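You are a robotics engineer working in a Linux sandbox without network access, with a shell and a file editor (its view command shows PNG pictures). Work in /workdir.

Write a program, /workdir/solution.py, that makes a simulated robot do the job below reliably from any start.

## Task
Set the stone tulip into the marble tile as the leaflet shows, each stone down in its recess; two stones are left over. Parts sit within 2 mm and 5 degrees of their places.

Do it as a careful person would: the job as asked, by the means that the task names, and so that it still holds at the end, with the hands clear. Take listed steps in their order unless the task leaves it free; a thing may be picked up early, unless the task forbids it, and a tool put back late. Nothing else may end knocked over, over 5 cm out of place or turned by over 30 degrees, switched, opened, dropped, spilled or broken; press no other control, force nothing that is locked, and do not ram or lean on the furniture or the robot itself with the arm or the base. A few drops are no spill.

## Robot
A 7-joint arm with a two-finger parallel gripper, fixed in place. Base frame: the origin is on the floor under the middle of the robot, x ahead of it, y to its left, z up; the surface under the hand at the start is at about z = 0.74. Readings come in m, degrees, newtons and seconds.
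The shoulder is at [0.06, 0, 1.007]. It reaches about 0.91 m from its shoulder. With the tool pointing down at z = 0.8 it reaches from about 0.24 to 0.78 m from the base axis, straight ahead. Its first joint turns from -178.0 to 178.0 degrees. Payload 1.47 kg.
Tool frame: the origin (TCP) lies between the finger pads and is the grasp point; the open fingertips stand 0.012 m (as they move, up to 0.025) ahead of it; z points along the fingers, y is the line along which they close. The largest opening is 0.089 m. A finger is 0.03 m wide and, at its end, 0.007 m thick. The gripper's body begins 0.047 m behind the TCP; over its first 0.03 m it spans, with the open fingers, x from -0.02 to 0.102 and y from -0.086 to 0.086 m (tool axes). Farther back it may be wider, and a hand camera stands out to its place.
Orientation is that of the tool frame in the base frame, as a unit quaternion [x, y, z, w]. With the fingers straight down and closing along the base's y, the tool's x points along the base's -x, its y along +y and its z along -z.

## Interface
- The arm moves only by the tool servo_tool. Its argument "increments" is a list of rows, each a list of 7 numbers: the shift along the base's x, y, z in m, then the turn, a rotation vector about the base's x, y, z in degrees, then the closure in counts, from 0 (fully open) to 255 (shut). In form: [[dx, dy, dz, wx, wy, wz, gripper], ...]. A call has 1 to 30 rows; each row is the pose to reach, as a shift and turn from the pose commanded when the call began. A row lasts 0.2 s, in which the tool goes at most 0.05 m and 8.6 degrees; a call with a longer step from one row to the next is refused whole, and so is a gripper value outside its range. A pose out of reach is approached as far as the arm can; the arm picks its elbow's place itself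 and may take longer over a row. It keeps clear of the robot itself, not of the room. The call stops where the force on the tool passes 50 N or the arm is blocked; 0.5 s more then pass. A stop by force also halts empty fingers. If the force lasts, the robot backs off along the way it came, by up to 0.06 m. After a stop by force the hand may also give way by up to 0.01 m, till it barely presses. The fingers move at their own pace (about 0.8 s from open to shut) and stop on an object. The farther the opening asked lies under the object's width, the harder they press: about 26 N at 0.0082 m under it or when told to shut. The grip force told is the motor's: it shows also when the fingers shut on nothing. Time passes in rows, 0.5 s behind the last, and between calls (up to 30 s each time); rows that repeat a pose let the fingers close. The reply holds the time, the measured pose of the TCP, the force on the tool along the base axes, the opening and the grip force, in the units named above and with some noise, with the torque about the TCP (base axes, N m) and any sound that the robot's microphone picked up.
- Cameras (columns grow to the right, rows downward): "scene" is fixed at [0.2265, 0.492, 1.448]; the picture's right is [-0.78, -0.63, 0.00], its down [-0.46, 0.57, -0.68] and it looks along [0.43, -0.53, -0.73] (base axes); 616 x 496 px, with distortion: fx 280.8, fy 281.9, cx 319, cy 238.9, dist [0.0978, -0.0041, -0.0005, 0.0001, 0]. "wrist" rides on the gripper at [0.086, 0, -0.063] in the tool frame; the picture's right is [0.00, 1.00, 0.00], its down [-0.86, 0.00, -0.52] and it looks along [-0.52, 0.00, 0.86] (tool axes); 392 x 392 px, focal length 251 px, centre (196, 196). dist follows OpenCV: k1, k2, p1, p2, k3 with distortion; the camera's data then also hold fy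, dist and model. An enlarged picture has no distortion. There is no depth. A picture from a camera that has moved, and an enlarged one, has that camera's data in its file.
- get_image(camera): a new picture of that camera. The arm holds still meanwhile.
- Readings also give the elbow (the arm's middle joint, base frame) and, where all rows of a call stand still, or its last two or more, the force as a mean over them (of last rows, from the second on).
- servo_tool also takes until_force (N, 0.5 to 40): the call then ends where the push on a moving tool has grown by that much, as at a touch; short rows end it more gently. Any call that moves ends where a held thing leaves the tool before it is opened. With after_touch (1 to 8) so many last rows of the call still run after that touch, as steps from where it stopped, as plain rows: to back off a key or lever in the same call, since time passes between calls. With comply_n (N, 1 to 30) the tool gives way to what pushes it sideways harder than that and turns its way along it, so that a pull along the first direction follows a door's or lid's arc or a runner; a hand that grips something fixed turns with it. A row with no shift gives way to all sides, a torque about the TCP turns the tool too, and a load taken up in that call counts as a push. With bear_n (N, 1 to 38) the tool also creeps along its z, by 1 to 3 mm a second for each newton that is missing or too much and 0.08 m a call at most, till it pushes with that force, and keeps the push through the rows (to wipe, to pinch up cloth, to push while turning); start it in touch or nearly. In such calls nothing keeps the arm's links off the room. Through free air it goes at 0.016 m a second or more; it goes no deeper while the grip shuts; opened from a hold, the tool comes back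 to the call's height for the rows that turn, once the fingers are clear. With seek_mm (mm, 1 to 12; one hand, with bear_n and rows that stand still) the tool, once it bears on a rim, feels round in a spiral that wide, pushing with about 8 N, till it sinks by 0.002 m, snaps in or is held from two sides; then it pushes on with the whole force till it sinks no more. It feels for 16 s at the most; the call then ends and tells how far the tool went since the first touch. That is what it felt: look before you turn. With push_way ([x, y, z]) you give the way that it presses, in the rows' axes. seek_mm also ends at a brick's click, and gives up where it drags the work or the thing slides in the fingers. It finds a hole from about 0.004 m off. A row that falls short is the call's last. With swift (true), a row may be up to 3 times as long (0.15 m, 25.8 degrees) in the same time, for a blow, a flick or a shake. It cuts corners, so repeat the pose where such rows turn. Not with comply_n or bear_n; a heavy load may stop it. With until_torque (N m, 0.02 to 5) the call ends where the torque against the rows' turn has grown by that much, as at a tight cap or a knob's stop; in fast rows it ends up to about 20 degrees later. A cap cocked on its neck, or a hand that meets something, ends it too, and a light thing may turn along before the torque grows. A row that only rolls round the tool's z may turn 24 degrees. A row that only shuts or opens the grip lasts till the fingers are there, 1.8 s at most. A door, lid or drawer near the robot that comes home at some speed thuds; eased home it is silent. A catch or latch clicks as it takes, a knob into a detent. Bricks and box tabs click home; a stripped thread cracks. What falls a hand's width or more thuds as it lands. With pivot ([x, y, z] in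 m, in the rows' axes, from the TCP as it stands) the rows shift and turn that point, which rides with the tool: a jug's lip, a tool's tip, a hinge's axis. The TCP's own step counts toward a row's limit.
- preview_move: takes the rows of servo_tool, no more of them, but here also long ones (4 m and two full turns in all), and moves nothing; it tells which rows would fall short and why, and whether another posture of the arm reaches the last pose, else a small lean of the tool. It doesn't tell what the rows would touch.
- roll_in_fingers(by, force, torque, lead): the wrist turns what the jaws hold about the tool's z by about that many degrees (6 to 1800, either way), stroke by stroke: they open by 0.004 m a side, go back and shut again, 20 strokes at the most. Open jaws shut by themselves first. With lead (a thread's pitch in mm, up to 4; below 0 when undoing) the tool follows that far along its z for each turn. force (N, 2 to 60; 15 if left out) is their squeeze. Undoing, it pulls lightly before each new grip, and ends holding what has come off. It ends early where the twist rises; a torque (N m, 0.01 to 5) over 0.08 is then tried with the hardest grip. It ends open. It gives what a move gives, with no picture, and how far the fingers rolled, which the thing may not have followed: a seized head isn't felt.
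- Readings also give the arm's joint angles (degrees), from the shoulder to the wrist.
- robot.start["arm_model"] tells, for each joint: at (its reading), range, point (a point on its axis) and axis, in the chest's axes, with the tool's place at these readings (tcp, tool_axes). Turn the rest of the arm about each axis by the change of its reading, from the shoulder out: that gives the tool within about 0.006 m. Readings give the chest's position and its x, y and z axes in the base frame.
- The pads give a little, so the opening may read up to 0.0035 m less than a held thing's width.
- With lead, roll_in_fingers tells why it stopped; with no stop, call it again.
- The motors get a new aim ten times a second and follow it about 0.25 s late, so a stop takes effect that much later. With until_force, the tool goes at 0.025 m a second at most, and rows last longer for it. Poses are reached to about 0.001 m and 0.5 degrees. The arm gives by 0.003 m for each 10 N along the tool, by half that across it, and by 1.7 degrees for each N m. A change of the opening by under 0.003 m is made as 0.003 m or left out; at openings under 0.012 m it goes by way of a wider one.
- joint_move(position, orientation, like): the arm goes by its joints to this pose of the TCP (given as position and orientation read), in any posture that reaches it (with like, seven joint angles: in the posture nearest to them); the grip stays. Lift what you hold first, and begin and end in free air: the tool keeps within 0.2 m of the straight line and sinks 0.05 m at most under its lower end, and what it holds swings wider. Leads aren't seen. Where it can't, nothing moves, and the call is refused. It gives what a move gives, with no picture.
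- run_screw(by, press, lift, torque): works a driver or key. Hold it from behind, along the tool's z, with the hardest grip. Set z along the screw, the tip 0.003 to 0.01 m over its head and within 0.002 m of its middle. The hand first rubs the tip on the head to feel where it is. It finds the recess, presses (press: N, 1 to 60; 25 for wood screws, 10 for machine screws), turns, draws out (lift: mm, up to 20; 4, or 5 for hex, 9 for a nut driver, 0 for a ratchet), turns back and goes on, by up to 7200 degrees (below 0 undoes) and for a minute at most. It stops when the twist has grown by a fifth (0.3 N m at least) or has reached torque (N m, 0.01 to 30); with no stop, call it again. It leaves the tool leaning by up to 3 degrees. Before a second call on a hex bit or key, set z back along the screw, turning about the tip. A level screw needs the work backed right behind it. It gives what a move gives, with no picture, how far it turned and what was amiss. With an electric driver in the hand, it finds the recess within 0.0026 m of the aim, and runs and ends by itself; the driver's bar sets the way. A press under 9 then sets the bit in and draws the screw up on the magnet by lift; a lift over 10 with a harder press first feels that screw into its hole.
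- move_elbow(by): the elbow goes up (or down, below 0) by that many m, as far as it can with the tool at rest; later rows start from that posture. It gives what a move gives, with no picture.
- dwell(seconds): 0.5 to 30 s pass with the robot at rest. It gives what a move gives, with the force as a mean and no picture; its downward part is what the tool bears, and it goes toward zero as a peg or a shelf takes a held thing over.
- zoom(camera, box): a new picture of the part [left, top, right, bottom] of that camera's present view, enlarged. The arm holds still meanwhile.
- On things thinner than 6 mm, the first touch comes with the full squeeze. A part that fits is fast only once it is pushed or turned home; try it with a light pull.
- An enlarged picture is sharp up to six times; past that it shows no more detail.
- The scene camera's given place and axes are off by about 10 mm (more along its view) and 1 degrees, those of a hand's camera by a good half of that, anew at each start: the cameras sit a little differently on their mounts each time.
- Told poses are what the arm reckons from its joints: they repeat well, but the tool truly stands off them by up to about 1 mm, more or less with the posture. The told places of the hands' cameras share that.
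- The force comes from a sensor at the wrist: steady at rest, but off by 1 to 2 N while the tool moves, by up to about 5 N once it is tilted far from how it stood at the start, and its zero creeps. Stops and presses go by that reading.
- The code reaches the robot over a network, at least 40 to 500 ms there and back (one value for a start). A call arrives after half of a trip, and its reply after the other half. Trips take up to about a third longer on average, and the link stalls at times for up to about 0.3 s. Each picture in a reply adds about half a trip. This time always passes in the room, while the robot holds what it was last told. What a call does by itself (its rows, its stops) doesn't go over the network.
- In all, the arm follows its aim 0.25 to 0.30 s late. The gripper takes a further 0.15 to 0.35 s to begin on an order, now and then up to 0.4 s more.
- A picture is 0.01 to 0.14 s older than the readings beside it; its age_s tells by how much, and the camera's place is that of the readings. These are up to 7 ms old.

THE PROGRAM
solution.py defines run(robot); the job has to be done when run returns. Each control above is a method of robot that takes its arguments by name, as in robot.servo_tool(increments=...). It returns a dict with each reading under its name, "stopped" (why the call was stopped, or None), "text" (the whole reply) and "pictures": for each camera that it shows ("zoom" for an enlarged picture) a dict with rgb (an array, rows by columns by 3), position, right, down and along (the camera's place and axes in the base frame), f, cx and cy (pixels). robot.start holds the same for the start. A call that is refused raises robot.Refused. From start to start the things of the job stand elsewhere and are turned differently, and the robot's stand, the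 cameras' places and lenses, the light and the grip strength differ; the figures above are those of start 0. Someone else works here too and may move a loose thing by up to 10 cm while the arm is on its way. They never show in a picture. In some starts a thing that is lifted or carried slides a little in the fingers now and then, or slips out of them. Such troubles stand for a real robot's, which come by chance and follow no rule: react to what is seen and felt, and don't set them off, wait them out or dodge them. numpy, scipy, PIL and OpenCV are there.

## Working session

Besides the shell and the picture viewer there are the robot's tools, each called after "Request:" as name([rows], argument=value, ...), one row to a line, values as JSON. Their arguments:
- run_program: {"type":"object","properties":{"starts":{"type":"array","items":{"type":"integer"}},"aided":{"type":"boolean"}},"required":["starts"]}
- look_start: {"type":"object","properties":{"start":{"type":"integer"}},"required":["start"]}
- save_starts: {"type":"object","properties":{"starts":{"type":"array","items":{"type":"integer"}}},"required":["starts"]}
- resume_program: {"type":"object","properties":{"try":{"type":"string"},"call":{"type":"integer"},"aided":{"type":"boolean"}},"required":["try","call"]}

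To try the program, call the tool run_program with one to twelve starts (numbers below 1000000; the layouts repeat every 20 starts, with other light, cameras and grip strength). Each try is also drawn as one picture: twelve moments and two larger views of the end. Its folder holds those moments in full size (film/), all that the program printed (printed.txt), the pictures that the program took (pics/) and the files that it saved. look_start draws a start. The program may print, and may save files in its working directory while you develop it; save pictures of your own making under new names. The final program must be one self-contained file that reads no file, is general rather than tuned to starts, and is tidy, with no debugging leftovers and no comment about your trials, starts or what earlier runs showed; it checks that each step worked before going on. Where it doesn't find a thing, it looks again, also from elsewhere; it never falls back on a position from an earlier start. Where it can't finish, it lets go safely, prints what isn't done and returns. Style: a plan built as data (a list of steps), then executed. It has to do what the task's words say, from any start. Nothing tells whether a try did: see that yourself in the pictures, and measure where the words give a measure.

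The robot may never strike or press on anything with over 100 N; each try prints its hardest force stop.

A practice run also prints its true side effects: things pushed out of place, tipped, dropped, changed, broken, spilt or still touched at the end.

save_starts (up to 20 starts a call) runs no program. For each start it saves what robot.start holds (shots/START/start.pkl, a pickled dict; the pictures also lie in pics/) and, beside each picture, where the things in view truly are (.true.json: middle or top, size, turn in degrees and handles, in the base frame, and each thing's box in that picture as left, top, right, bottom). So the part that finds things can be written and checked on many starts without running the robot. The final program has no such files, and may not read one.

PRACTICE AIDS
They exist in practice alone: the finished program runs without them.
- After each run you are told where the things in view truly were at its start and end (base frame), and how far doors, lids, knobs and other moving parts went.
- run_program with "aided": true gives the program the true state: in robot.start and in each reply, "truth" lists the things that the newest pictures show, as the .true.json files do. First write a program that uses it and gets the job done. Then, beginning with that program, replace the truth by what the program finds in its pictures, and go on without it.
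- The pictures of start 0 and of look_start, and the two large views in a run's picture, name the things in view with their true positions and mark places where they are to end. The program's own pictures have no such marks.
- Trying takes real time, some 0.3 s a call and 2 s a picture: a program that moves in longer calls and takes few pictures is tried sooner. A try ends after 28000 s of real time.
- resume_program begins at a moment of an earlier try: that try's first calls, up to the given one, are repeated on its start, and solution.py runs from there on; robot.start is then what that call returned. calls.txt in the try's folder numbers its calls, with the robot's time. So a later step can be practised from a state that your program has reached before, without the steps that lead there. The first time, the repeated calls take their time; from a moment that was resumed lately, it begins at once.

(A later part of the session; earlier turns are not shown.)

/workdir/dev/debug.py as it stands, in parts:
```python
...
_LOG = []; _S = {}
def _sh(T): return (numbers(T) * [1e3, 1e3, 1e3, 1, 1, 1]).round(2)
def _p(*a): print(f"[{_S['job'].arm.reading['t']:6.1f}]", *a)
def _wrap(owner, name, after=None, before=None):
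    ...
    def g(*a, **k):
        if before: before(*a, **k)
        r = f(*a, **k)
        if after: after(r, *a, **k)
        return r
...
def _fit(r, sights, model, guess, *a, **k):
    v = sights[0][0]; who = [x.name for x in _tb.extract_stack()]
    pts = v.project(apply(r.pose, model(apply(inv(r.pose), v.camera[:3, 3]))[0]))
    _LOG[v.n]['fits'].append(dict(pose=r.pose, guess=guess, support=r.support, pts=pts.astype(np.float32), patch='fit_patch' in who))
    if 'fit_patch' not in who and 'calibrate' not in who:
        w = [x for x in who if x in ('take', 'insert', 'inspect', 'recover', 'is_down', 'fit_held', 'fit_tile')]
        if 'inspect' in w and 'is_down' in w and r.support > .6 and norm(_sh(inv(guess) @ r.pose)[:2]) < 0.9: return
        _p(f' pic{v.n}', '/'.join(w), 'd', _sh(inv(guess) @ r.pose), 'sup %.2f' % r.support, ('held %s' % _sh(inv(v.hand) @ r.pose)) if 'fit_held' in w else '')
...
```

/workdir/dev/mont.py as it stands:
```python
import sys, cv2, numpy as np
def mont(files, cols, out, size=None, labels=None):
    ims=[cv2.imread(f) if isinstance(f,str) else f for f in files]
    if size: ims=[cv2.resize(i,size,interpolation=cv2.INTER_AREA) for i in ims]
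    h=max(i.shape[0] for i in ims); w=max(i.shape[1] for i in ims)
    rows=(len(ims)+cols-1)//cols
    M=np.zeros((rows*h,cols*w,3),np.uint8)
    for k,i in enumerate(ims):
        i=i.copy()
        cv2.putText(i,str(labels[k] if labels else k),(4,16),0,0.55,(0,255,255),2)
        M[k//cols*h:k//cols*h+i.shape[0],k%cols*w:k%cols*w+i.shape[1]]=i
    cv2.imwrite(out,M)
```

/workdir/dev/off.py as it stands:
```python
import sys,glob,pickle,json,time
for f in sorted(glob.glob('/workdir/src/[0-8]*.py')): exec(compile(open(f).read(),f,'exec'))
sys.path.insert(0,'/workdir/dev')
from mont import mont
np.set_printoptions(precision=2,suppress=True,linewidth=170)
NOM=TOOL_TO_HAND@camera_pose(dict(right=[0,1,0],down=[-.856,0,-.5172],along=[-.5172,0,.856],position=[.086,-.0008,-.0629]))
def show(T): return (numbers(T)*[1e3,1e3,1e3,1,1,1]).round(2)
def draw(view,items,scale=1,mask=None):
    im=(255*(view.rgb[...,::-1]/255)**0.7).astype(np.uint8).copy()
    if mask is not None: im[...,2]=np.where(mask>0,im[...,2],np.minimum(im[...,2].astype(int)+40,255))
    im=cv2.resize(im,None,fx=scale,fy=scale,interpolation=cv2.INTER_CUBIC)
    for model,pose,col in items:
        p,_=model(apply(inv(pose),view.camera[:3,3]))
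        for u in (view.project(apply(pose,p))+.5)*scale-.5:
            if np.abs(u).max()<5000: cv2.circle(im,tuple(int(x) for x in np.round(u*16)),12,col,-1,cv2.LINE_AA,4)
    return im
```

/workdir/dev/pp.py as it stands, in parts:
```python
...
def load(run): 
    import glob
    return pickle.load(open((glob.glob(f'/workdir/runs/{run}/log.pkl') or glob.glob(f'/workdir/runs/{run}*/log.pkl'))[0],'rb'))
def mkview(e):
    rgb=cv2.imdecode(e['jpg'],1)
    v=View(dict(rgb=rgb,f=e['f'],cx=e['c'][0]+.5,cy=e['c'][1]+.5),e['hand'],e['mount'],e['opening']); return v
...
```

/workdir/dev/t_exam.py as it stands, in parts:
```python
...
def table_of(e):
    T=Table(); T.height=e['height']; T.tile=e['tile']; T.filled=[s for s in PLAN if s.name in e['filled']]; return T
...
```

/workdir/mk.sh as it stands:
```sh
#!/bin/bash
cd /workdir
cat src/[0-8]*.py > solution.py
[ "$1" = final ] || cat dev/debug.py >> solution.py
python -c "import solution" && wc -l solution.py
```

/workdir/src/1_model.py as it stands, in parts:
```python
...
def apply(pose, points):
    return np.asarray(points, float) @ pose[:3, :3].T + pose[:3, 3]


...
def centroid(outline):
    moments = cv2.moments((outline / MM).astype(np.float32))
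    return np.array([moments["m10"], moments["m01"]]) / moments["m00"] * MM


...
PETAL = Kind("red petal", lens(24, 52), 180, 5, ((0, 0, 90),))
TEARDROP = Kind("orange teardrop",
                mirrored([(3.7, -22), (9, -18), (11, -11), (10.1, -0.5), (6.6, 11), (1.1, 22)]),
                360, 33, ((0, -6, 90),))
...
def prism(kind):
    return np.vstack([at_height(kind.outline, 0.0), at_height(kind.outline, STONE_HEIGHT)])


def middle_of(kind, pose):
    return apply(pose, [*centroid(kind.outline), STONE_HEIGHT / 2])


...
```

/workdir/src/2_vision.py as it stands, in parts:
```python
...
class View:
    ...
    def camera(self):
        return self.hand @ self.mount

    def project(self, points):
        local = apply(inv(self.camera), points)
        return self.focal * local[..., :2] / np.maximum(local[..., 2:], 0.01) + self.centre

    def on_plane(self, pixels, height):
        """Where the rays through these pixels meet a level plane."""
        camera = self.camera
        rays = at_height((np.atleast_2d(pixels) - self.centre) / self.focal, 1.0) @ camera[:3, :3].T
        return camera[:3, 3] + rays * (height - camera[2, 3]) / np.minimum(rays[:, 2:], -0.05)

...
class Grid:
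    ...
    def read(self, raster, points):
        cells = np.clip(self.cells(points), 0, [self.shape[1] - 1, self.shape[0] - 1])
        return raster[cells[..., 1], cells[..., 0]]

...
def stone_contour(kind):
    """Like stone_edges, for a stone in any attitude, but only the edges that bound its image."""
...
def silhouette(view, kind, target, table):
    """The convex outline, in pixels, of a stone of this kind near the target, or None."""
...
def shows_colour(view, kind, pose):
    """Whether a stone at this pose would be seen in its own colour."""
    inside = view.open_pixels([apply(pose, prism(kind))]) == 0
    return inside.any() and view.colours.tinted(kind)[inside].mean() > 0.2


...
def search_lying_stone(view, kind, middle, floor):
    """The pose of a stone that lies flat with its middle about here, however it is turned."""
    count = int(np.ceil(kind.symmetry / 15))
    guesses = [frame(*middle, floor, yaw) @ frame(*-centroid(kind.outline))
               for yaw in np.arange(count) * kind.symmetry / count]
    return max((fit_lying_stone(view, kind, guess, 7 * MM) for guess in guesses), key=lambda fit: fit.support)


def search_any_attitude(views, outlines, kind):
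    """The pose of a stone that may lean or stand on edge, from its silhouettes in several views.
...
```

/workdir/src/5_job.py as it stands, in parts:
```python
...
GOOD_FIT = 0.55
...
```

```bash
cd /workdir && cat src/5_job.py
```

```text
# ---------------------------------------------------------------- choosing grips

CARRY_HEIGHT = 40 * MM      # of a carried stone over the table
JAW_ROOM = 5 * MM           # between each open jaw and the stone
EMPTY_JAWS = 8 * MM         # jaws that close further than this hold nothing
GOOD_FIT = 0.55


@dataclass
class Grip:
    hand: np.ndarray        # the hand's pose in the stone's frame
    width: float            # of the stone between the jaws
    pitch: float

    @property
    def opening(self):
        return self.width + 2 * JAW_ROOM


def make_grip(kind, stone, place, heading, pitch, tip_height):
    """Fingers beside `place`, their lowest corner at `tip_height`, both in the frame that holds `stone`."""
    spans = (apply(stone, prism(kind))[:, :2] - place) @ frame(yaw=heading)[:2, 1]
    drop, tilt = fingertip_drop(np.ptp(spans)), frame(pitch=pitch)
    corner = apply(tilt, [-FINGER_HALF_WIDTH, 0, -drop])
    contact = apply(tilt, [-FINGER_HALF_WIDTH * min(1, pitch / 30), 0, -drop])
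    shift = frame(-contact[0], (spans.max() + spans.min()) / 2, tip_height - corner[2])
    return Grip(inv(stone) @ frame(*place, 0, heading) @ shift @ tilt, np.ptp(spans), pitch)


def setting_grips(kind):
    """Upright or nearly upright grips on a stone's upper half, with which it can be set."""
    return [make_grip(kind, frame(), np.array([x, y]) * MM, heading + flip, pitch, RECESS_DEPTH + 0.8 * MM)
            for x, y, heading in kind.grips for flip in (0, 180) for pitch in (0, 4, 8, 12, 16)]


def fetching_grips(kind, stone):
    """Grips at any heading and lean that can bring a stone to a better place, the best first."""
    heights = apply(stone, prism(kind))[:, 2]
    middle = apply(stone, [0, 0, STONE_HEIGHT / 2])
    lines = [(0, stone[:3, :3] @ frame(yaw=heading)[:3, 1], apply(stone, [x * MM, y * MM, STONE_HEIGHT / 2]))
             for x, y, heading in kind.grips]
    lines += [(15, stone[:3, 1], middle), (50, stone[:3, 2], middle)]
    options = []
    for heading in range(0, 360, 5):
        ahead, across = frame(yaw=heading)[:3, :2].T
        askew, place = min((handicap + np.degrees(np.arccos(min(1, abs(line @ across)))), tuple(place))
                           for handicap, line, place in lines)
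        for pitch in (0, 10, 20, 25, 30, 35, 40, 45, 50):
            for short in (0, 5 * MM):
                for lift in np.arange(2 * MM, np.ptp(heights) - 3 * MM, 3.3 * MM):
                    cost = askew + pitch / 2 + 2 * (short + lift) / MM
                    options.append((cost, (place - short * ahead)[:2], heading, pitch, heights.min() + lift))
    for _, *option in sorted(options, key=lambda option: option[0]):
        yield make_grip(kind, stone, *option)


def equal_turns(kind):
    return [frame(yaw=yaw) for yaw in np.arange(0, 360, kind.symmetry)]


def face_up(stone):
    """The same stone with its frame on whichever face is the lower one."""
    return stone if stone[2, 2] >= 0 else stone @ frame(z=STONE_HEIGHT, pitch=180)


# ---------------------------------------------------------------- the job

class Inlay:
    """Carries out the plan, checking each step and starting it over after a setback."""

    def __init__(self, robot):
        self.arm = Arm(robot)
        self.table = Table()
        self.kind = None        # of the stone in the jaws
        self.held = None        # its pose in the hand's frame
        self.held_bias = None   # from a free fit of that stone to its known pose
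        self.surveys = 0

    # -- getting about

    def can_stand(self, relief, pose, width, room=JAW_ROOM, rise=0.05):
        """Whether the hand can come straight down to this pose and close its jaws to `width`."""
        return (self.arm.reaches(pose) and self.arm.reaches(raised(pose, rise))
                and self.table.is_clear(relief, pose, hand_probes(width + 2 * room, fingertip_drop(width))))

    def probes(self):
        """Points on the hand and on what it holds."""
        hand = hand_probes(self.arm.opening, fingertip_drop(self.arm.opening))
        return hand if self.held is None else np.vstack([hand, apply(self.held, prism(self.kind))])

    def headroom(self):
        return apply(self.arm.aim, self.probes())[:, 2].min() - self.table.height

    def perch(self):
        """Draw back high over the table, as far as the arm's present posture lets it."""
        arm = self.arm
        bearing = np.clip(arm.bearing(arm.aim[:3, 3]), -10, 45)
        for goal in (raised(arm.aim, max(0.08 - self.headroom(), 0.01)),
                     frame(*arm.polar(0.52, bearing), self.table.height + 0.26, bearing)):
            with suppress(Setback):
                arm.glide(goal, 0.12, tries=5)
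        if self.headroom() < 0.07:
            raise Setback("the hand can't get clear of the table")

    def get_ready(self):
        """From high over the table, take the posture in which the work is done."""
        bearing = np.clip(self.arm.bearing(self.arm.aim[:3, 3]), 0, 40)
        self.arm.unwind(frame(*self.arm.polar(0.55, bearing), self.table.height + 0.19, bearing))

    def travel(self, goal):
        """Rise clear of everything, go over to the goal, and turn nearer in where that is needed."""
        arm, table = self.arm, self.table
        if arm.is_wound_up():
            self.perch()
            self.get_ready()
        speed = 0.2 if self.held is None else 0.12
        if self.headroom() < CARRY_HEIGHT - 3 * MM:
            arm.glide(raised(arm.aim, CARRY_HEIGHT - self.headroom()), speed / 2)
        relief, probes = table.relief(), self.probes()

        def drawn_in(pose):
            place = arm.polar(np.clip(arm.distance(pose[:3, 3]), 0.42, 0.58), arm.bearing(pose[:3, 3]))
            return frame(*place - pose[:2, 3]) @ pose

        def is_open(route):
            legs = [arm.course(*ends) for ends in zip([arm.aim] + route, route)]
            poses = [frame(*start + (end - start) * share) for start, end in legs
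                     for share in np.linspace(0.1, 0.9, 17)]
            return all(arm.reaches(pose) and table.is_clear(relief, pose, probes) for pose in poses)

        routes = [[goal], [drawn_in(goal), goal], [drawn_in(arm.aim), goal],
                  [drawn_in(arm.aim), drawn_in(goal), goal]]
        over_all = [raised(pose, 0.03) for pose in routes[-1]] + [goal]
        for pose in next((route for route in routes if is_open(route)), over_all):
            arm.glide(pose, speed)

    def visit(self, target, distance, twists, count):
        """Go to up to `count` places from which the camera sees the target aslant, with little glare."""
        relief = self.table.relief()
        poses = []
        for twist in twists:
            heading = self.arm.bearing(target) + twist
            for pitch, aslant in ((0, 28), (50, -22)):
                pose = frame(yaw=heading, pitch=pitch)
                camera = apply(frame(*target, heading, -aslant), [0, 0, distance])
                pose[:3, 3] = camera - apply(pose, self.arm.mount[:3, 3])
                if self.can_stand(relief, pose, FULL_OPENING, 0, 0):
                    poses.append(pose)
                    break
        for pose in poses[:count]:
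            self.travel(pose)
            self.arm.set_jaws(FULL_OPENING)
            yield pose

    # -- getting to know the table

    def survey(self):
        """Take pictures of the whole table, from other places each time, and spot the tile in them."""
        arm, table = self.arm, self.table
        shift = (0, -12, 5, -6)[self.surveys % 4]
        rows = [((0.45, 0.33, 48), (-18, 7, 32, 57)),
                ((0.57, 0.30, 24) if self.surveys % 3 < 2 else (0.42, 0.28, 15), (45, 20, -5))]
        self.surveys += 1
        arm.set_jaws(FULL_OPENING)
        views = []
        for (distance, height, pitch), bearings in rows:
            for bearing in np.add(bearings, shift):
                arm.unwind(frame(*arm.polar(distance, bearing), table.height + height, bearing, pitch))
                views.append(arm.look())
        self.get_ready()
        match = max((spot_tile(view, table.height + TILE_HEIGHT) for view in views), key=lambda fit: fit.support)
        if match.support < 0.45:
            raise Setback("the tile was not found")
        table.tile = match.pose
        table.chart(views)
        return views

    def fit_tile(self, view, spread, reach):
        hidden = [] if self.held is None else [apply(view.hand @ self.held, prism(self.kind))]
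        fit = fit_edges([view.sight(hidden)], tile_edges(self.table.empty), self.table.tile, spread, reach,
                        bright_inside=True)
        if fit.support < GOOD_FIT:
            raise Setback("the tile is not where it was")
        return fit.pose

    def locate_tile(self, reach=4 * MM):
        spread = (reach / MM / 2, reach / MM / 2, 0.05, reach / MM / 6, 0.02, 0.02)
        x, y, _, yaw = numbers(self.fit_tile(self.arm.look(), spread, reach))[:4]
        self.table.tile = frame(x, y, self.table.height + TILE_HEIGHT, yaw)

    def calibrate(self):
        """Find how the camera truly sits, from views all round the tile and one touch on it."""
        arm, table = self.arm, self.table
        views, tiles = [], []
        relief = table.relief()
        for twist, pitch in ((0, 25), (-70, 0), (-135, 10), (0, 0), (70, 15), (135, 0)):
            middle = table.tile[:3, 3]
            pose = frame(yaw=arm.bearing(middle) + twist, pitch=pitch)
            pose[:3, 3] = middle - apply(pose @ arm.mount, [0, -0.02, 0.26])
            if self.can_stand(relief, pose, FULL_OPENING, 0, 0):
                self.travel(pose)
                views.append(arm.look())
                table.tile = spot_tile(views[-1], table.height + TILE_HEIGHT).pose
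                table.tile = self.fit_tile(views[-1], (4, 4, 4, 2, 1, 1), 10 * MM)
                tiles.append(self.fit_tile(views[-1], (4, 4, 4, 2, 2, 2), 3 * MM))
        if len(views) < 3:
            raise Setback("the tile can't be seen from enough sides")
        _, table.tile, misfit = calibrated_mount(views, tiles, None)
        if misfit > 2.5 * MM:
            raise Setback("the views of the tile disagree")

        arm.set_jaws(0.01)
        touch = raised(table.tile @ frame(y=3 * MM), fingertip_drop(0.01))
        touch = min((touch @ frame(yaw=yaw) for yaw in (0, 180)), key=lambda pose: abs(arm.twist(pose)))
        self.travel(raised(touch, 0.025))
        arm.glide(raised(touch, 0.008), 0.05)
        if arm.feel(raised(touch, -0.008), 3, MM) or abs(arm.pose[2, 3] - touch[2, 3]) > 3.5 * MM:
            raise Setback("the fingers did not meet the tile where it was seen")
        arm.mount, table.tile, _ = calibrated_mount(views, tiles, arm.pose[2, 3] - fingertip_drop(arm.opening))
        table.height = table.tile[2, 3] - TILE_HEIGHT

    def prepare(self):
        views = self.survey()
        self.calibrate()
        for view in views:
            view.mount = self.arm.mount
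        self.table.chart(views)

    # -- finding stones

    def lies_flat(self, stone):
        return slant(stone) < 3 and abs(stone[2, 3] - self.table.height) < 2 * MM

    def examine(self, patch):
        """The exact pose of the stone behind a patch, or None if no such stone is there."""
        table, kind = self.table, patch.kind
        target = np.r_[patch.middle, patch.top - STONE_HEIGHT / 2]
        views, outlines = [], []
        for _ in self.visit(target, 0.2, (0, 90, -90, 45, -45), 3):
            view = self.arm.look(target, 0.11)
            outline = silhouette(view, kind, target, table)
            if outline is None:
                break
            views.append(view)
            outlines.append(outline)
            for middle in (centroid(view.on_plane(outline, target[2])[:, :2]), patch.middle):
                if not table.on_tile(target):
                    fit = search_lying_stone(view, kind, middle, table.height)
                    if fit.support > GOOD_FIT + 0.12 and shows_colour(view, kind, fit.pose):
                        return fit.pose
        if len(views) > 1:
            fit = search_any_attitude(views, outlines, kind)
            if fit.support > GOOD_FIT + 0.05 and any(shows_colour(view, kind, fit.pose) for view in views):
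                stone = face_up(fit.pose)
                return frame(*stone[:2, 3], table.height, numbers(stone)[3]) if self.lies_flat(stone) else stone
        return None

    def find(self, step):
        """The pose of a stone for this step; one that has fallen on the tile comes first."""
        table = self.table
        seat = step.seat(table.tile)[:2, 3]
        patches = [patch for patch in table.patches
                   if patch.kind is step.kind and self.arm.distance(patch.middle) < 0.92]
        patches.sort(key=lambda patch: (not table.on_tile([*patch.middle, patch.top]), patch.doubt > 1.3,
                                        norm(patch.middle - seat)))
        for patch in patches[:3]:
            stone = self.examine(patch)
            if stone is not None:
                table.forget(patch.middle)
                table.note(step.kind, stone)
                return stone
        raise Setback(f"no {step.kind.name} stone was found")

    # -- taking and putting down stones

    def plan_setting(self, step, stone):
        """The best grip that both takes this stone and sets it, and the turn to set it in; or None."""
        if not self.lies_flat(stone):
            return None
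        relief = self.table.relief(without=middle_of(step.kind, stone))
        seat = step.seat(self.table.tile)
        options = []
        for grip in setting_grips(step.kind):
            if not self.can_stand(relief, stone @ grip.hand, grip.width):
                continue
            taking = self.arm.twist(stone @ grip.hand)
            for turn in equal_turns(step.kind):
                hand = seat @ turn @ grip.hand
                if self.can_stand(relief, hand, grip.width, 3 * MM, 0.03):
                    setting = self.arm.twist(hand)
                    effort = (abs(taking) + abs(setting) + abs(taking - setting) + grip.width / MM) / 100
                    options.append((grip.pitch + effort, grip, turn))
        return min(options, key=lambda option: option[0])[1:] if options else None

    def take(self, kind, stone, grip):
        """Look at the stone once more from just above, and close the jaws on it."""
        arm = self.arm
        arm.set_jaws(grip.opening + 0.02)
        self.travel(raised(stone @ grip.hand, 0.045))
        view = arm.look(middle_of(kind, stone), 0.08)
        if self.lies_flat(stone):
            fit = fit_lying_stone(view, kind, stone)
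        else:
            fit = fit_edges([view.sight()], stone_contour(kind), stone, (1.5, 1.5, 1.5, 2, 2, 2), 4 * MM)
        if fit.support < GOOD_FIT - 0.1:
            raise Setback(f"the {kind.name} stone is not where it was")
        arm.set_jaws(grip.opening)
        if not arm.feel(frame(*numbers(fit.pose @ grip.hand)[:4], grip.pitch), 4, 3 * MM):
            raise Setback("the fingers met something on the way down")
        arm.set_jaws(0)
        if not EMPTY_JAWS < arm.opening < grip.width + 3 * MM:
            raise Setback(f"the jaws closed to {arm.opening / MM:.0f} mm, not on the {kind.name} stone")
        self.table.forget(middle_of(kind, stone))
        self.kind, self.held, self.held_bias = kind, inv(arm.pose) @ fit.pose, None

    def measure_held(self):
        """Measure how the stone sits in the jaws.

        Its height and tilt are known from the table it was taken off.  Only where a fit with these
        left free differs clearly from the first such fit has the stone slid, and by that difference.
        """
        view = self.arm.look(middle_of(self.kind, self.arm.pose @ self.held), 0.07)

        def fit(spread):
            model = stone_edges(self.kind, jaws=self.held[1, :3])
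            found = fit_edges([(view, view.open_pixels())], model, view.hand @ self.held, spread, 5 * MM, starts=80)
            if found.support < GOOD_FIT:
                raise Setback(f"the {self.kind.name} stone has shifted in the jaws")
            return inv(view.hand) @ found.pose

        free = fit((2, 2, 2, 3, 4, 4))
        slide = inv(self.held) @ free @ (frame() if self.held_bias is None else self.held_bias)
        if slant(slide) > (5 if self.held_bias is None else 9):
            raise Setback(f"the {self.kind.name} stone sits askew in the jaws")
        if self.held_bias is not None and (abs(slide[2, 3]) > MM or slant(slide) > 2):
            self.held = self.held @ slide
        self.held = fit((2, 2, 0.1, 4, 0.1, 0.1))
        if self.held_bias is None:
            self.held_bias = inv(free) @ self.held

    def check_held(self):
        if self.arm.opening < EMPTY_JAWS or "left the tool" in (self.arm.reading["stopped"] or ""):
            raise Setback(f"the {self.kind.name} stone slipped out of the jaws")

    def let_go(self):
        self.arm.set_jaws(self.arm.opening + 7 * MM)
        self.held = None

    def put_down(self, step):
        """Lay the held stone on bare table, as flat as may be, and where it can be taken for setting."""
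        arm, table = self.arm, self.table
        relief = table.relief()
        pitch = min([numbers(arm.aim)[4], *range(-10, 51, 5)],
                    key=lambda pitch: round(slant(face_up(frame(pitch=pitch) @ self.held)) / 4))
        lowest = apply(frame(pitch=pitch), self.probes())[:, 2].min()
        options = []
        for spot in table.free_spots(arm.aim[:3, 3], arm)[:40:4]:
            for twist in (np.clip(arm.twist(arm.aim), -100, 100), 0, 30, -30, 60, -60, 90, -90):
                pose = frame(0, 0, table.height - lowest, arm.bearing(spot) + twist, pitch)
                pose[:2, 3] = spot - middle_of(self.kind, pose @ self.held)[:2]
                if self.can_stand(relief, raised(pose, 3 * MM), arm.opening):
                    options.append(pose)
        if not options:
            raise Setback("there is no free room on the table")
        pose = next((pose for pose in options if self.plan_setting(step, pose @ self.held)), options[0])
        self.travel(raised(pose, CARRY_HEIGHT))
        arm.feel(raised(pose, -0.012), 4, 2.5 * MM)
        self.check_held()
        table.note(self.kind, arm.pose @ self.held)
        self.let_go()

    def fetch(self, step, stone):
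        """Bring a stone that lies too far out, hemmed in, tipped or on edge to a better place."""
        relief = self.table.relief(without=middle_of(step.kind, stone))
        for grip in fetching_grips(step.kind, stone):
            if self.can_stand(relief, stone @ grip.hand, grip.width):
                self.take(step.kind, stone, grip)
                self.put_down(step)
                return
        raise Setback(f"the {step.kind.name} stone can't be reached")

    # -- setting stones

    def insert(self, step, turn):
        """Lower the held stone into its recess and let go; True if it was felt to reach the bottom."""
        arm, table = self.arm, self.table
        self.travel(raised(step.seat(table.tile) @ turn @ inv(self.held), CARRY_HEIGHT - TILE_HEIGHT + RECESS_DEPTH))
        for attempt in range(3):
            self.check_held()
            self.locate_tile()
            self.measure_held()
            goal = step.seat(table.tile) @ turn @ inv(self.held)
            arm.glide(raised(goal, RECESS_DEPTH + 8 * MM), 0.05)
            arm.feel(raised(goal, -10 * MM), 8, MM)
            self.check_held()
            if attempt and abs(arm.pose[2, 3] - goal[2, 3] - RECESS_DEPTH) < 1.5 * MM:
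                arm.seek(10, 3 * MM)
            gap = arm.pose[2, 3] - goal[2, 3]
            if gap < RECESS_DEPTH - 1.5 * MM:
                self.let_go()
                return gap < 1.2 * MM
            arm.glide(raised(goal, RECESS_DEPTH + 20 * MM), 0.05)
        raise Setback(f"the {step.name} does not go into its recess")

    def press_home(self, step):
        """Press on a stone that was let go in the mouth of its recess, and feel that it is down."""
        arm = self.arm
        arm.glide(raised(arm.aim, 0.02), 0.08)
        arm.set_jaws(0.01)
        top = step.seat(self.table.tile)[2, 3] + STONE_HEIGHT - self.table.height
        arm.feel(raised(arm.aim, top - self.headroom() - 10 * MM), 8, MM)
        if self.headroom() > top + 1.5 * MM:
            raise Setback(f"the {step.name} stands proud of its recess")

    def shows_down(self, view, step):
        seat = step.seat(self.table.tile)
        fit = fit_edges([view.sight()], stone_edges(step.kind, sunk=True), seat,
                        (1.5, 1.5, 0.05, 2, 0.05, 0.05), 4 * MM)
        off = numbers(inv(seat) @ fit.pose)
        return (fit.support > GOOD_FIT - 0.1 and norm(off[:2]) < 1.7 * MM
                and (abs(off[3]) < 4 or step.kind is ROUND) and shows_colour(view, step.kind, seat))

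    def looks_down(self, step):
        return self.shows_down(self.arm.look(middle_of(step.kind, step.seat(self.table.tile)), 0.08), step)

    def set_stone(self, step):
        if step in self.table.filled:
            return
        for _ in range(4):
            stone = self.find(step)
            plan = self.plan_setting(step, stone)
            if plan:
                break
            self.fetch(step, stone)
        else:
            raise Setback(f"no grip serves to set the {step.name}")
        grip, turn = plan
        self.take(step.kind, stone, grip)
        self.measure_held()
        if not self.insert(step, turn):
            self.press_home(step)
        self.arm.glide(raised(self.arm.aim, 0.04), 0.08)
        self.arm.set_jaws(grip.opening + 0.01)
        if not self.looks_down(step):
            raise Setback(f"the {step.name} is not seen down in its recess")
        self.table.filled.append(step)

    def inspect(self):
        """Look at the tile from two sides, and count as done the steps whose stones are down in both."""
        table = self.table
        down = PLAN
        for twists in ((80, 50, 110, 20), (-80, -50, -110, -20)):
            if next(self.visit(table.tile[:3, 3], 0.27, twists, 1), None) is None:
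                raise Setback("the tile can't be seen from both sides")
            self.locate_tile(9 * MM)
            view = self.arm.look(table.tile[:3, 3], 0.26)
            down = [step for step in down if self.shows_down(view, step)
                    or (step in table.filled or shows_colour(view, step.kind, step.seat(table.tile)))
                    and self.looks_down(step)]
        table.filled = down

    # -- the whole

    def clear_hand(self):
        """Lay down what the jaws still hold, and draw back."""
        arm = self.arm
        arm.follow([arm.aim] * 3)
        if self.held is not None and arm.opening > EMPTY_JAWS:
            try:
                self.put_down(next(step for step in self.table.empty if step.kind is self.kind))
            except Setback:
                arm.feel(raised(arm.aim, -self.headroom() - 5 * MM), 4, 3 * MM)
        self.let_go()
        self.perch()

    def recover(self):
        """After a setback: find out afresh where everything is and which steps are done."""
        self.clear_hand()
        views = self.survey()
        self.inspect()
        self.table.chart(views)

    def persist(self, action, remedy, attempts=8):
        for attempt in range(attempts):
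            try:
                if attempt:
                    remedy()
                action()
                return True
            except (Setback, self.arm.robot.Refused) as setback:
                print(f"Setback: {setback}.")
        return False

    def work(self):
        """Go through the plan; again, if the final inspection finds a stone out of its recess."""
        for _ in range(3):
            actions = [partial(self.set_stone, step) for step in PLAN] + [self.inspect]
            if not all(self.persist(action, self.recover) for action in actions):
                return False
            if not self.table.empty:
                return True
            self.persist(self.recover, self.clear_hand)
        return False

    def run(self):
        if self.persist(self.prepare, self.clear_hand) and self.work():
            print("All ten stones are down in their recesses.")
            return
        with suppress(Setback, self.arm.robot.Refused):
            self.clear_hand()
        print(f"Not done: {', '.join(step.name for step in self.table.empty) or 'the final inspection'}.")


def run(robot):
    Inlay(robot).run()
```

```bash
cd /workdir && cat dev/debug.py dev/brief.sh dev/pp.py dev/t_exam.py dev/truth.py; ls; ls tries 2>/dev/null
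```

```text
# ======== development tracing (not part of the final program) ========
import pickle as _pk, time as _tm, traceback as _tb
np.set_printoptions(precision=2, suppress=True, linewidth=200)
_LOG = []; _S = {}
def _sh(T): return (numbers(T) * [1e3, 1e3, 1e3, 1, 1, 1]).round(2)
def _p(*a): print(f"[{_S['job'].arm.reading['t']:6.1f}]", *a)
def _wrap(owner, name, after=None, before=None):
    f = getattr(owner, name) if not isinstance(owner, dict) else owner[name]
    def g(*a, **k):
        if before: before(*a, **k)
        r = f(*a, **k)
        if after: after(r, *a, **k)
        return r
    if isinstance(owner, dict): owner[name] = g
    else: setattr(owner, name, g)
def _look(v, arm, *a, **k):
    j = _S['job']; v.n = len(_LOG)
    _LOG.append(dict(jpg=cv2.imencode('.png', v.rgb.astype(np.uint8))[1], f=v.focal, c=v.centre, hand=v.hand, mount=v.mount, opening=v.opening,
                     who=[x.name for x in _tb.extract_stack()][-3], held=j.held, kind=j.kind and j.kind.name, tile=j.table.tile, t=arm.reading['t'],
                     filled=[s.name for s in j.table.filled], height=j.table.height, fits=[]))
_wrap(Arm, 'look', _look)
def _fit(r, sights, model, guess, *a, **k):
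    v = sights[0][0]; who = [x.name for x in _tb.extract_stack()]
    pts = v.project(apply(r.pose, model(apply(inv(r.pose), v.camera[:3, 3]))[0]))
    _LOG[v.n]['fits'].append(dict(pose=r.pose, guess=guess, support=r.support, pts=pts.astype(np.float32), patch='fit_patch' in who))
    if 'fit_patch' not in who and 'calibrate' not in who:
        w = [x for x in who if x in ('take', 'insert', 'inspect', 'recover', 'is_down', 'fit_held', 'fit_tile')]
        if 'inspect' in w and 'is_down' in w and r.support > .6 and norm(_sh(inv(guess) @ r.pose)[:2]) < 0.9: return
        _p(f' pic{v.n}', '/'.join(w), 'd', _sh(inv(guess) @ r.pose), 'sup %.2f' % r.support, ('held %s' % _sh(inv(v.hand) @ r.pose)) if 'fit_held' in w else '')
_wrap(globals(), 'fit_edges', _fit)
_wrap(globals(), 'fit_patch', lambda r, v, p, t=False: _p(f' pic{v.n} patch', p.kind.name, _sh(r.pose), 'sup %.2f' % r.support, t))
_wrap(globals(), 'calibrated_mount', lambda r, v, t, h: _p('calib', len(v), _sh(inv(v[0].mount) @ r[0]), _sh(r[1]), 'misfit %.2f' % (r[2] * 1e3), h))
def _follow(ok, arm, poses, **k):
    r = arm.reading
    if not ok: _p('  stop', (r['stopped'] or 'SHORT')[:70], 'err', ((arm.pose - poses[-1])[:3, 3] * 1e3).round(1), 'F', r['ft_force'], 'w', r['width'], '' if 'until_force' in k else r['joint angles'])
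    if 'sound' in r['text'] or 'heard' in r['text']: _p('  SOUND', [l for l in r['text'].split('\n') if 'sound' in l or 'heard' in l])
_wrap(Arm, 'follow', _follow)
_wrap(Arm, 'seek', lambda r, arm, *a: _p('  SEEK', arm.reading['text'].split('\n')[-1][:200], arm.reading['position']))
_wrap(Arm, 'unwind', lambda r, arm, *a: _p('  unwind', arm.reading['joint angles'], arm.reading['stopped']))
_wrap(Table, 'chart', lambda r, t, v: _p('chart', ' '.join(f"{p.kind.name[:3]}({p.middle[0]:.3f},{p.middle[1]:.3f};{p.doubt:.1f})" for p in t.patches), 'leaflet', t.leaflet.max()))
_wrap(Inlay, 'set_stone', before=lambda j, s: _p('STEP', s.name))
_wrap(Inlay, 'take', lambda r, j, k, st, g, **kw: _p(' took w', j.arm.opening, 'of %.4f' % g.width, 'grip', _sh(g.hand), 'cost %.1f' % g.cost, 'r %.3f' % j.arm.distance(st[:3, 3]), 'q', j.arm.reading['joint angles']))
_wrap(Inlay, 'fetch', before=lambda j, s, st: _p(' FETCH r %.3f' % j.arm.distance(st[:3, 3])))
_run = run
def run(robot):
    job = _S['job'] = Inlay(robot)
    try:
        job.run()
    finally:
        _pk.dump(_LOG, open('log.pkl', 'wb'))
        if job.table.tile is not None: print('TILE', _sh(job.table.tile), 'pictures', len(_LOG), 'cpu %.0f' % _tm.process_time())
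        print('.\n' * 0 + ' ' * 2600)
#!/bin/bash
# brief trace: only unusual lines
for d in "$@"; do echo "== $d"; python - $d <<'PY'
import sys,re,glob
f=glob.glob(f'/workdir/runs/{sys.argv[1]}/printed.txt')[0]
for l in open(f):
    l=l.rstrip()
    if not l.strip(): continue
    m=re.search(r'sup (\d\.\d+)',l)
    if m and float(m.group(1))>=.66:
        d=re.search(r' d \[([^\]]*)\]',l)
        if not d: continue
        v=[float(x) for x in d.group(1).split()]
        lim=1.6 if 'insert/fit_held' not in l else .5
        if max(abs(v[0]),abs(v[1]))<lim and abs(v[3])<2*lim or 'recover/fit_tile' in l and max(abs(v[0]),abs(v[1]))<4: continue
    if 'unwind' in l and 'None' in l: continue
    if 'took w' in l:
        w=re.search(r'took w ([\d.]+) of ([\d.]+)',l)
        if abs(float(w.group(1))-float(w.group(2)))<.0006: continue
    if 'changed by as much' in l:
        continue
    if 'chart' in l: l=l[:9]+' chart '+' '.join(x[:3] for x in l.split()[2:-2] if '(' in x)
    print(re.sub(r' +',' ',l)[:150])
PY
done
import sys,pickle
exec(open('/workdir/dev/off.py').read())
def load(run): 
    import glob
    return pickle.load(open((glob.glob(f'/workdir/runs/{run}/log.pkl') or glob.glob(f'/workdir/runs/{run}*/log.pkl'))[0],'rb'))
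def mkview(e):
    rgb=cv2.imdecode(e['jpg'],1)
    v=View(dict(rgb=rgb,f=e['f'],cx=e['c'][0]+.5,cy=e['c'][1]+.5),e['hand'],e['mount'],e['opening']); return v
if __name__=='__main__':
    L=load(sys.argv[1]); ims=[]
    sc=float(sys.argv[2])
    for n in sys.argv[3:]:
        e=L[int(n)]; im=cv2.imdecode(e['jpg'],1)[...,::-1].copy()
        im=cv2.resize(im,None,fx=sc,fy=sc,interpolation=cv2.INTER_CUBIC)
        fits=[f for f in e['fits'] if not f['patch']]+sorted([f for f in e['fits'] if f['patch']],key=lambda f:-f['support'])[:1]
        for f in fits:
            for p in f['pts']:
                cv2.circle(im,tuple(int(x) for x in np.round((p+.5)*sc-.5)),1,(255,0,255),-1)
        cv2.putText(im,f"{n} {e['who']}",(4,16),0,.55,(0,255,255),2)
        ims.append(im)
    per=max(1,int(1600//ims[0].shape[1]))
    while len(ims)%per and len(ims)>per: ims.append(ims[0]*0)
    rows=[np.hstack(ims[i:i+per]) for i in range(0,len(ims),per)]
    cv2.imwrite('/workdir/v/pp.png',np.vstack(rows))
exec(open('/workdir/dev/pp.py').read().split("if __name__")[0])
import time
K={k.name:k for k in KINDS}
def table_of(e):
    T=Table(); T.height=e['height']; T.tile=e['tile']; T.filled=[s for s in PLAN if s.name in e['filled']]; return T
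if __name__=='__main__':
  sup=[]; wrong=[]
  for run in sys.argv[1:]:
    L=load(run)
    for n,e in enumerate(L):
        if e['who']!='take' or e['fits'][0]['support']<.6: continue
        true=e['fits'][0]['pose']
        nx=[x for x in L[n:n+3] if x['who']=='fit_held']
        m=n-1
        if L[n+1]['who']!='fit_held': continue
        k=K[L[n+1]['kind']]
        while L[m]['who']=='examine':
            v=mkview(L[m]); T=table_of(L[m]); tgt=middle_of(k,true)+[.003,-.002,0]
            if abs(true[2,3]-T.height)>.003 or np.abs(v.project(tgt)-196).max()>60: break
            o=silhouette(v,k,tgt,T)
            if o is None: print(run,m,k.name,'no silhouette'); m-=1; continue
            c=centroid(v.on_plane(o,tgt[2])[:,:2]); f=search_lying_stone(v,k,c,T.height)
            err=norm(f.pose[:2,3]-true[:2,3])*1e3; sup.append(f.support)
            if f.support<.7 or err>1.6 or not shows_colour(v,k,f.pose): print(run,m,k.name,'c %.1f sup %.2f err %.1f'%(norm(c-middle_of(k,true)[:2])*1e3,f.support,err),shows_colour(v,k,f.pose))
            if k in (PETAL,): wrong.append([search_lying_stone(v,o,c,T.height).support for o in (TEARDROP,LEAF)])
            m-=1
  print(len(sup),np.percentile(sup,[0,5,25,50]),np.array(wrong).T)
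import json, numpy as np
def things(i):
    T=[]
    for c in ('scene','wrist'):
        for t in json.load(open(f'/workdir/shots/{i}/pics/000_{c}.true.json'))['things']:
            if not any(u['name']==t['name'] and u['centre']==t['centre'] for u in T): T.append(t)
    return T
if __name__=='__main__':
    for i in range(20):
        T=things(i)
        s=''
        for t in T:
            r=np.hypot(t['centre'][0]-0.06,t['centre'][1])
            s+=f" {t['name'][:3]}:{r:.2f}"+('*' if r>0.72 else ' ')
        S=np.array([t['centre'][:2] for t in T if 'stone' in t['name']])
        D=np.linalg.norm(S[:,None]-S[None],axis=2)+np.eye(len(S))
        print(i,s,'mind %.3f'%D.min(), set(t['tilt'] for t in T))
dev
mk.sh
pics
runs
shots
solution.py
src
src_v1
start0
v
```

```bash
cd /workdir && cat dev/off.py && python - <<'EOF'
s=open('dev/debug.py').read()
old=s[s.index("def _fit(r, sights"):s.index("_wrap(globals(), 'calibrated_mount'")]
new='''def _fit(r, sights, model, guess, *a, **k):
    who = [x.name for x in _tb.extract_stack()]
    search = 'search_lying_stone' in who or 'search_any_attitude' in who
    for v, _ in sights:
        pts = v.project(apply(r.pose, model(apply(inv(r.pose), v.camera[:3, 3]))[0]))
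        _LOG[v.n]['fits'].append(dict(pose=r.pose, guess=guess, support=r.support, pts=pts.astype(np.float32), patch=search))
    if not search and 'calibrate' not in who:
        w = [x for x in who if x in ('take', 'insert', 'inspect', 'recover', 'shows_down', 'measure_held', 'fit_tile')]
        if 'inspect' in w and 'shows_down' in w and (r.support < .3 or r.support > .6 and norm(_sh(inv(guess) @ r.pose)[:2]) < 0.9): return
        _p(f' pic{v.n}', '/'.join(w), 'd', _sh(inv(guess) @ r.pose), 'sup %.2f' % r.support, ('held %s' % _sh(inv(v.hand) @ r.pose)) if 'measure_held' in w else '')
_wrap(globals(), 'fit_edges', _fit)
_wrap(globals(), 'search_lying_stone', lambda r, v, k, *a: _p(f' pic{v.n} lying', k.name, _sh(r.pose), 'sup %.2f' % r.support))
_wrap(globals(), 'search_any_attitude', lambda r, v, o, k: _p(f' pic{v[0].n} ATTITUDE', k.name, _sh(r.pose), 'SUP %.2f' % r.support))
'''
s=s.replace(old,new)
s=s.replace("'cost %.1f' % g.cost","'pitch %.0f' % g.pitch")
s=s.replace("_run = run","""_wrap(Inlay, 'perch', before=lambda j: _p(' PERCH', j.arm.reading['joint angles']))
_wrap(Inlay, 'press_home', before=lambda j, s: _p(' PRESS_HOME'))
_wrap(Inlay, 'inspect', lambda r, j: _p(' inspected', len(j.table.filled), [s.name for s in j.table.empty][:3]))
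_wrap(Inlay, 'put_down', lambda r, j, s: _p(' PUT DOWN', _sh(j.arm.pose)))
_run = run""")
open('dev/debug.py','w').write(s)
EOF
./mk.sh; ls runs
```

```text
import sys,glob,pickle,json,time
for f in sorted(glob.glob('/workdir/src/[0-8]*.py')): exec(compile(open(f).read(),f,'exec'))
sys.path.insert(0,'/workdir/dev')
from mont import mont
np.set_printoptions(precision=2,suppress=True,linewidth=170)
NOM=TOOL_TO_HAND@camera_pose(dict(right=[0,1,0],down=[-.856,0,-.5172],along=[-.5172,0,.856],position=[.086,-.0008,-.0629]))
def show(T): return (numbers(T)*[1e3,1e3,1e3,1,1,1]).round(2)
def draw(view,items,scale=1,mask=None):
    im=(255*(view.rgb[...,::-1]/255)**0.7).astype(np.uint8).copy()
    if mask is not None: im[...,2]=np.where(mask>0,im[...,2],np.minimum(im[...,2].astype(int)+40,255))
    im=cv2.resize(im,None,fx=scale,fy=scale,interpolation=cv2.INTER_CUBIC)
    for model,pose,col in items:
        p,_=model(apply(inv(pose),view.camera[:3,3]))
        for u in (view.project(apply(pose,p))+.5)*scale-.5:
            if np.abs(u).max()<5000: cv2.circle(im,tuple(int(x) for x in np.round(u*16)),12,col,-1,cv2.LINE_AA,4)
    return im
1471 solution.py
002_start1
003_start0
004_start0
005_start0
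006_start0
007_start1
007_start11
007_start12
007_start18
007_start2
007_start5
```

```bash
cd /workdir && cat > dev/t_att.py <<'EOF'
exec(open('/workdir/dev/t_exam.py').read().split("if __name__=='__main__':\n  sup")[0])
L=load('007_start5')
for n,e in enumerate(L):
    if e['who']=='examine' and n>60: print(n,e['who'],show(e['hand']),e['f'], e['filled'][-1:])
EOF
python dev/t_att.py | head -40
```

```text
64 examine [443.42  15.65 864.06   1.96   0.34  -0.05] 713.1 ['left teardrop']
72 examine [448.8   13.32 863.8    1.95   0.05   0.02] 713.1 ['left teardrop']
73 examine [447.04  12.4  863.86  51.8    0.07  -0.07] 713.1 ['left teardrop']
88 examine [448.51  13.66 863.49   2.     0.05   0.03] 713.1 ['left teardrop']
89 examine [447.61  12.71 863.3   51.84   0.05  -0.11] 713.1 ['left teardrop']
97 examine [448.3   12.48 864.01   1.95   0.24   0.06] 713.1 ['left teardrop']
98 examine [447.7   11.63 864.14  51.66   0.22  -0.1 ] 713.1 ['left teardrop']
99 examine [364.34 542.25 863.53  60.66  -0.11   0.14] 713.1 ['left teardrop']
105 examine [740.03  46.98 863.49   3.73   0.12  -0.06] 713.1 ['left round']
111 examine [436.21 168.34 863.71  23.91   0.04  -0.09] 713.1 ['right round']
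117 examine [625.43 416.81 863.65  36.14  -0.18  -0.1 ] 713.1 ['left square']
127 examine [805.38  24.23 824.39   1.55  49.89   0.28] 713.1 ['right square']
133 examine [805.52  24.38 824.59   1.84  49.92   0.18] 718.3 ['right square']
141 examine [805.12  26.56 824.     2.16  49.86  -0.08] 713.1 ['right square']
153 examine [805.61  26.77 824.39   2.18  49.95  -0.17] 713.1 ['right square']
154 examine [448.51  13.43 863.39   1.81   0.25   0.09] 713.1 ['right square']
155 examine [447.19  13.28 863.89  51.71  -0.08  -0.03] 713.1 ['right square']
161 examine [448.25  12.6  863.9    1.65   0.11   0.04] 713.1 ['right square']
162 examine [446.59  12.22 863.85  51.64   0.08  -0.1 ] 713.1 ['right square']
177 examine [448.61  13.81 864.36   2.     0.14  -0.11] 713.1 ['right square']
178 examine [447.68  13.57 864.5   51.78  -0.02   0.13] 718.3 ['right square']
186 examine [449.17  13.05 863.9    2.     0.11   0.11] 713.1 ['right square']
187 examine [447.83  12.76 863.9   51.8    0.11  -0.03] 713.1 ['right square']
```

```bash
cd /workdir && cat > dev/t_att.py <<'EOF'
exec(open('/workdir/dev/t_exam.py').read().split("if __name__=='__main__':\n  sup")[0])
L=load('007_start5')
ims=[]
for pair in [(72,73),(88,89),(97,98),(154,155),(186,187)]:
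    vs=[mkview(L[n]) for n in pair]; T=table_of(L[pair[0]])
    tgt=np.array([.448,.011,.7465])
    os_=[silhouette(v,TEARDROP,tgt,T) for v in vs]
    t=time.time()
    f=search_any_attitude(vs,os_,TEARDROP)
    print(pair,show(f.pose),'sup %.2f'%f.support,'mid',middle_of(TEARDROP,f.pose)*1e3,'low',apply(f.pose,prism(TEARDROP))[:,2].min()*1e3,T.height,'t %.1f'%(time.time()-t),[shows_colour(v,TEARDROP,f.pose) for v in vs])
    print('   flat',[round(search_lying_stone(v,TEARDROP,centroid(v.on_plane(o,tgt[2])[:,:2]),T.height).support,2) for v,o in zip(vs,os_)])
    print('   as petal %.2f'%search_any_attitude(vs,os_,PETAL).support)
    for v,o in zip(vs,os_):
        im=draw(v,[(stone_contour(TEARDROP),f.pose,(255,0,255))]); cv2.polylines(im,[o.astype(np.int32)],True,(255,0,0),1); ims.append(im)
cv2.imwrite('v/a.png',np.vstack([np.hstack(ims[:4]),np.hstack(ims[4:8])]))
EOF
python dev/t_att.py
```

```text
(72, 73) [450.1    5.28 749.34  19.77 -74.39 -89.02] sup 0.85 mid [450.77  12.37 750.18] low 739.7454107966353 0.7405920964509589 t 0.5 [np.True_, np.True_]
   flat [np.float64(0.37), np.float64(0.46)]
   as petal 0.57
(88, 89) [450.22   5.29 749.02  19.24 -74.55 -89.62] sup 0.88 mid [450.88  12.39 749.84] low 739.4181705437977 0.7405920964509589 t 0.4 [np.True_, np.True_]
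   flat [np.float64(0.4), np.float64(0.43)]
   as petal 0.57
(97, 98) [450.04   5.33 749.52  19.05 -74.48 -89.68] sup 0.88 mid [450.72  12.42 750.35] low 739.9269137007242 0.7405920964509589 t 0.4 [np.True_, np.True_]
   flat [np.float64(0.39), np.float64(0.46)]
   as petal 0.58
(154, 155) [450.01   5.52 749.18  19.21 -74.58 -89.58] sup 0.89 mid [450.68  12.62 750.  ] low 739.5810032963973 0.7405920964509589 t 0.4 [np.True_, np.True_]
   flat [np.float64(0.37), np.float64(0.44)]
   as petal 0.58
(186, 187) [ 445.78   17.53  749.06 -156.44   74.84  -94.84] sup 0.89 mid [450.66  12.31 749.71] low 739.1540646515825 0.7405920964509589 t 0.4 [np.True_, np.True_]
   flat [np.float64(0.34), np.float64(0.48)]
   as petal 0.59
```

View /workdir/v/a.png

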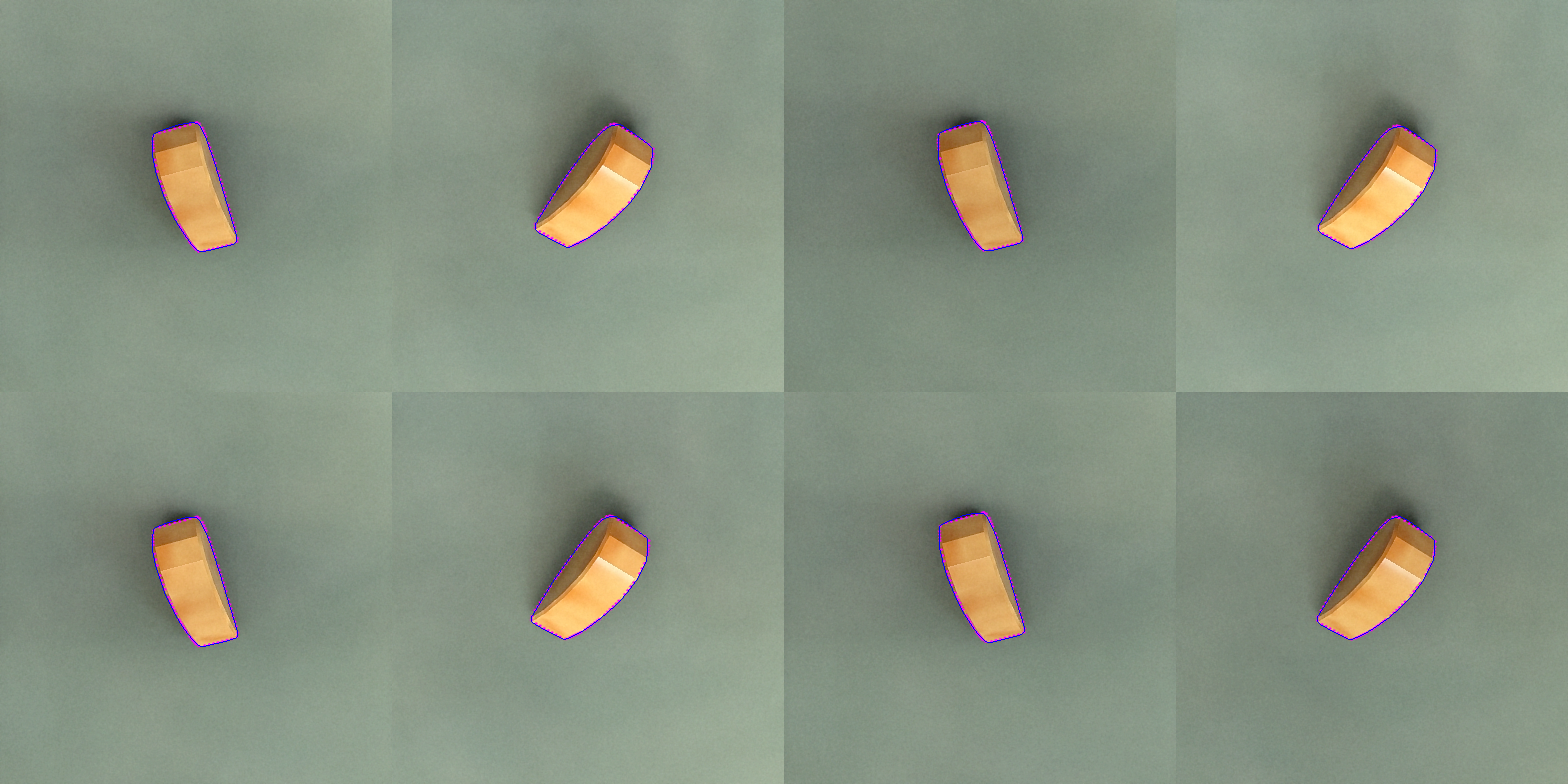

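```bash
cd /workdir && python - <<'EOF'
s=open('src/5_job.py').read()
s=s.replace("GOOD_FIT = 0.55\n","FAIR_FIT, GOOD_FIT, SURE_FIT = 0.45, 0.55, 0.68\n")
s=s.replace("GOOD_FIT + 0.12","SURE_FIT").replace("GOOD_FIT + 0.05","SURE_FIT").replace("GOOD_FIT - 0.1","FAIR_FIT")
open('src/5_job.py','w').write(s)
EOF
grep -n "_FIT" src/*.py; ./mk.sh
```

```text
src/5_job.py:7:FAIR_FIT, GOOD_FIT, SURE_FIT = 0.45, 0.55, 0.68
src/5_job.py:183:        if fit.support < GOOD_FIT:
src/5_job.py:250:                    if fit.support > SURE_FIT and shows_colour(view, kind, fit.pose):
src/5_job.py:254:            if fit.support > SURE_FIT and any(shows_colour(view, kind, fit.pose) for view in views):
src/5_job.py:306:        if fit.support < FAIR_FIT:
src/5_job.py:328:            if found.support < GOOD_FIT:
src/5_job.py:421:        return (fit.support > FAIR_FIT and norm(off[:2]) < 1.7 * MM
1471 solution.py
```

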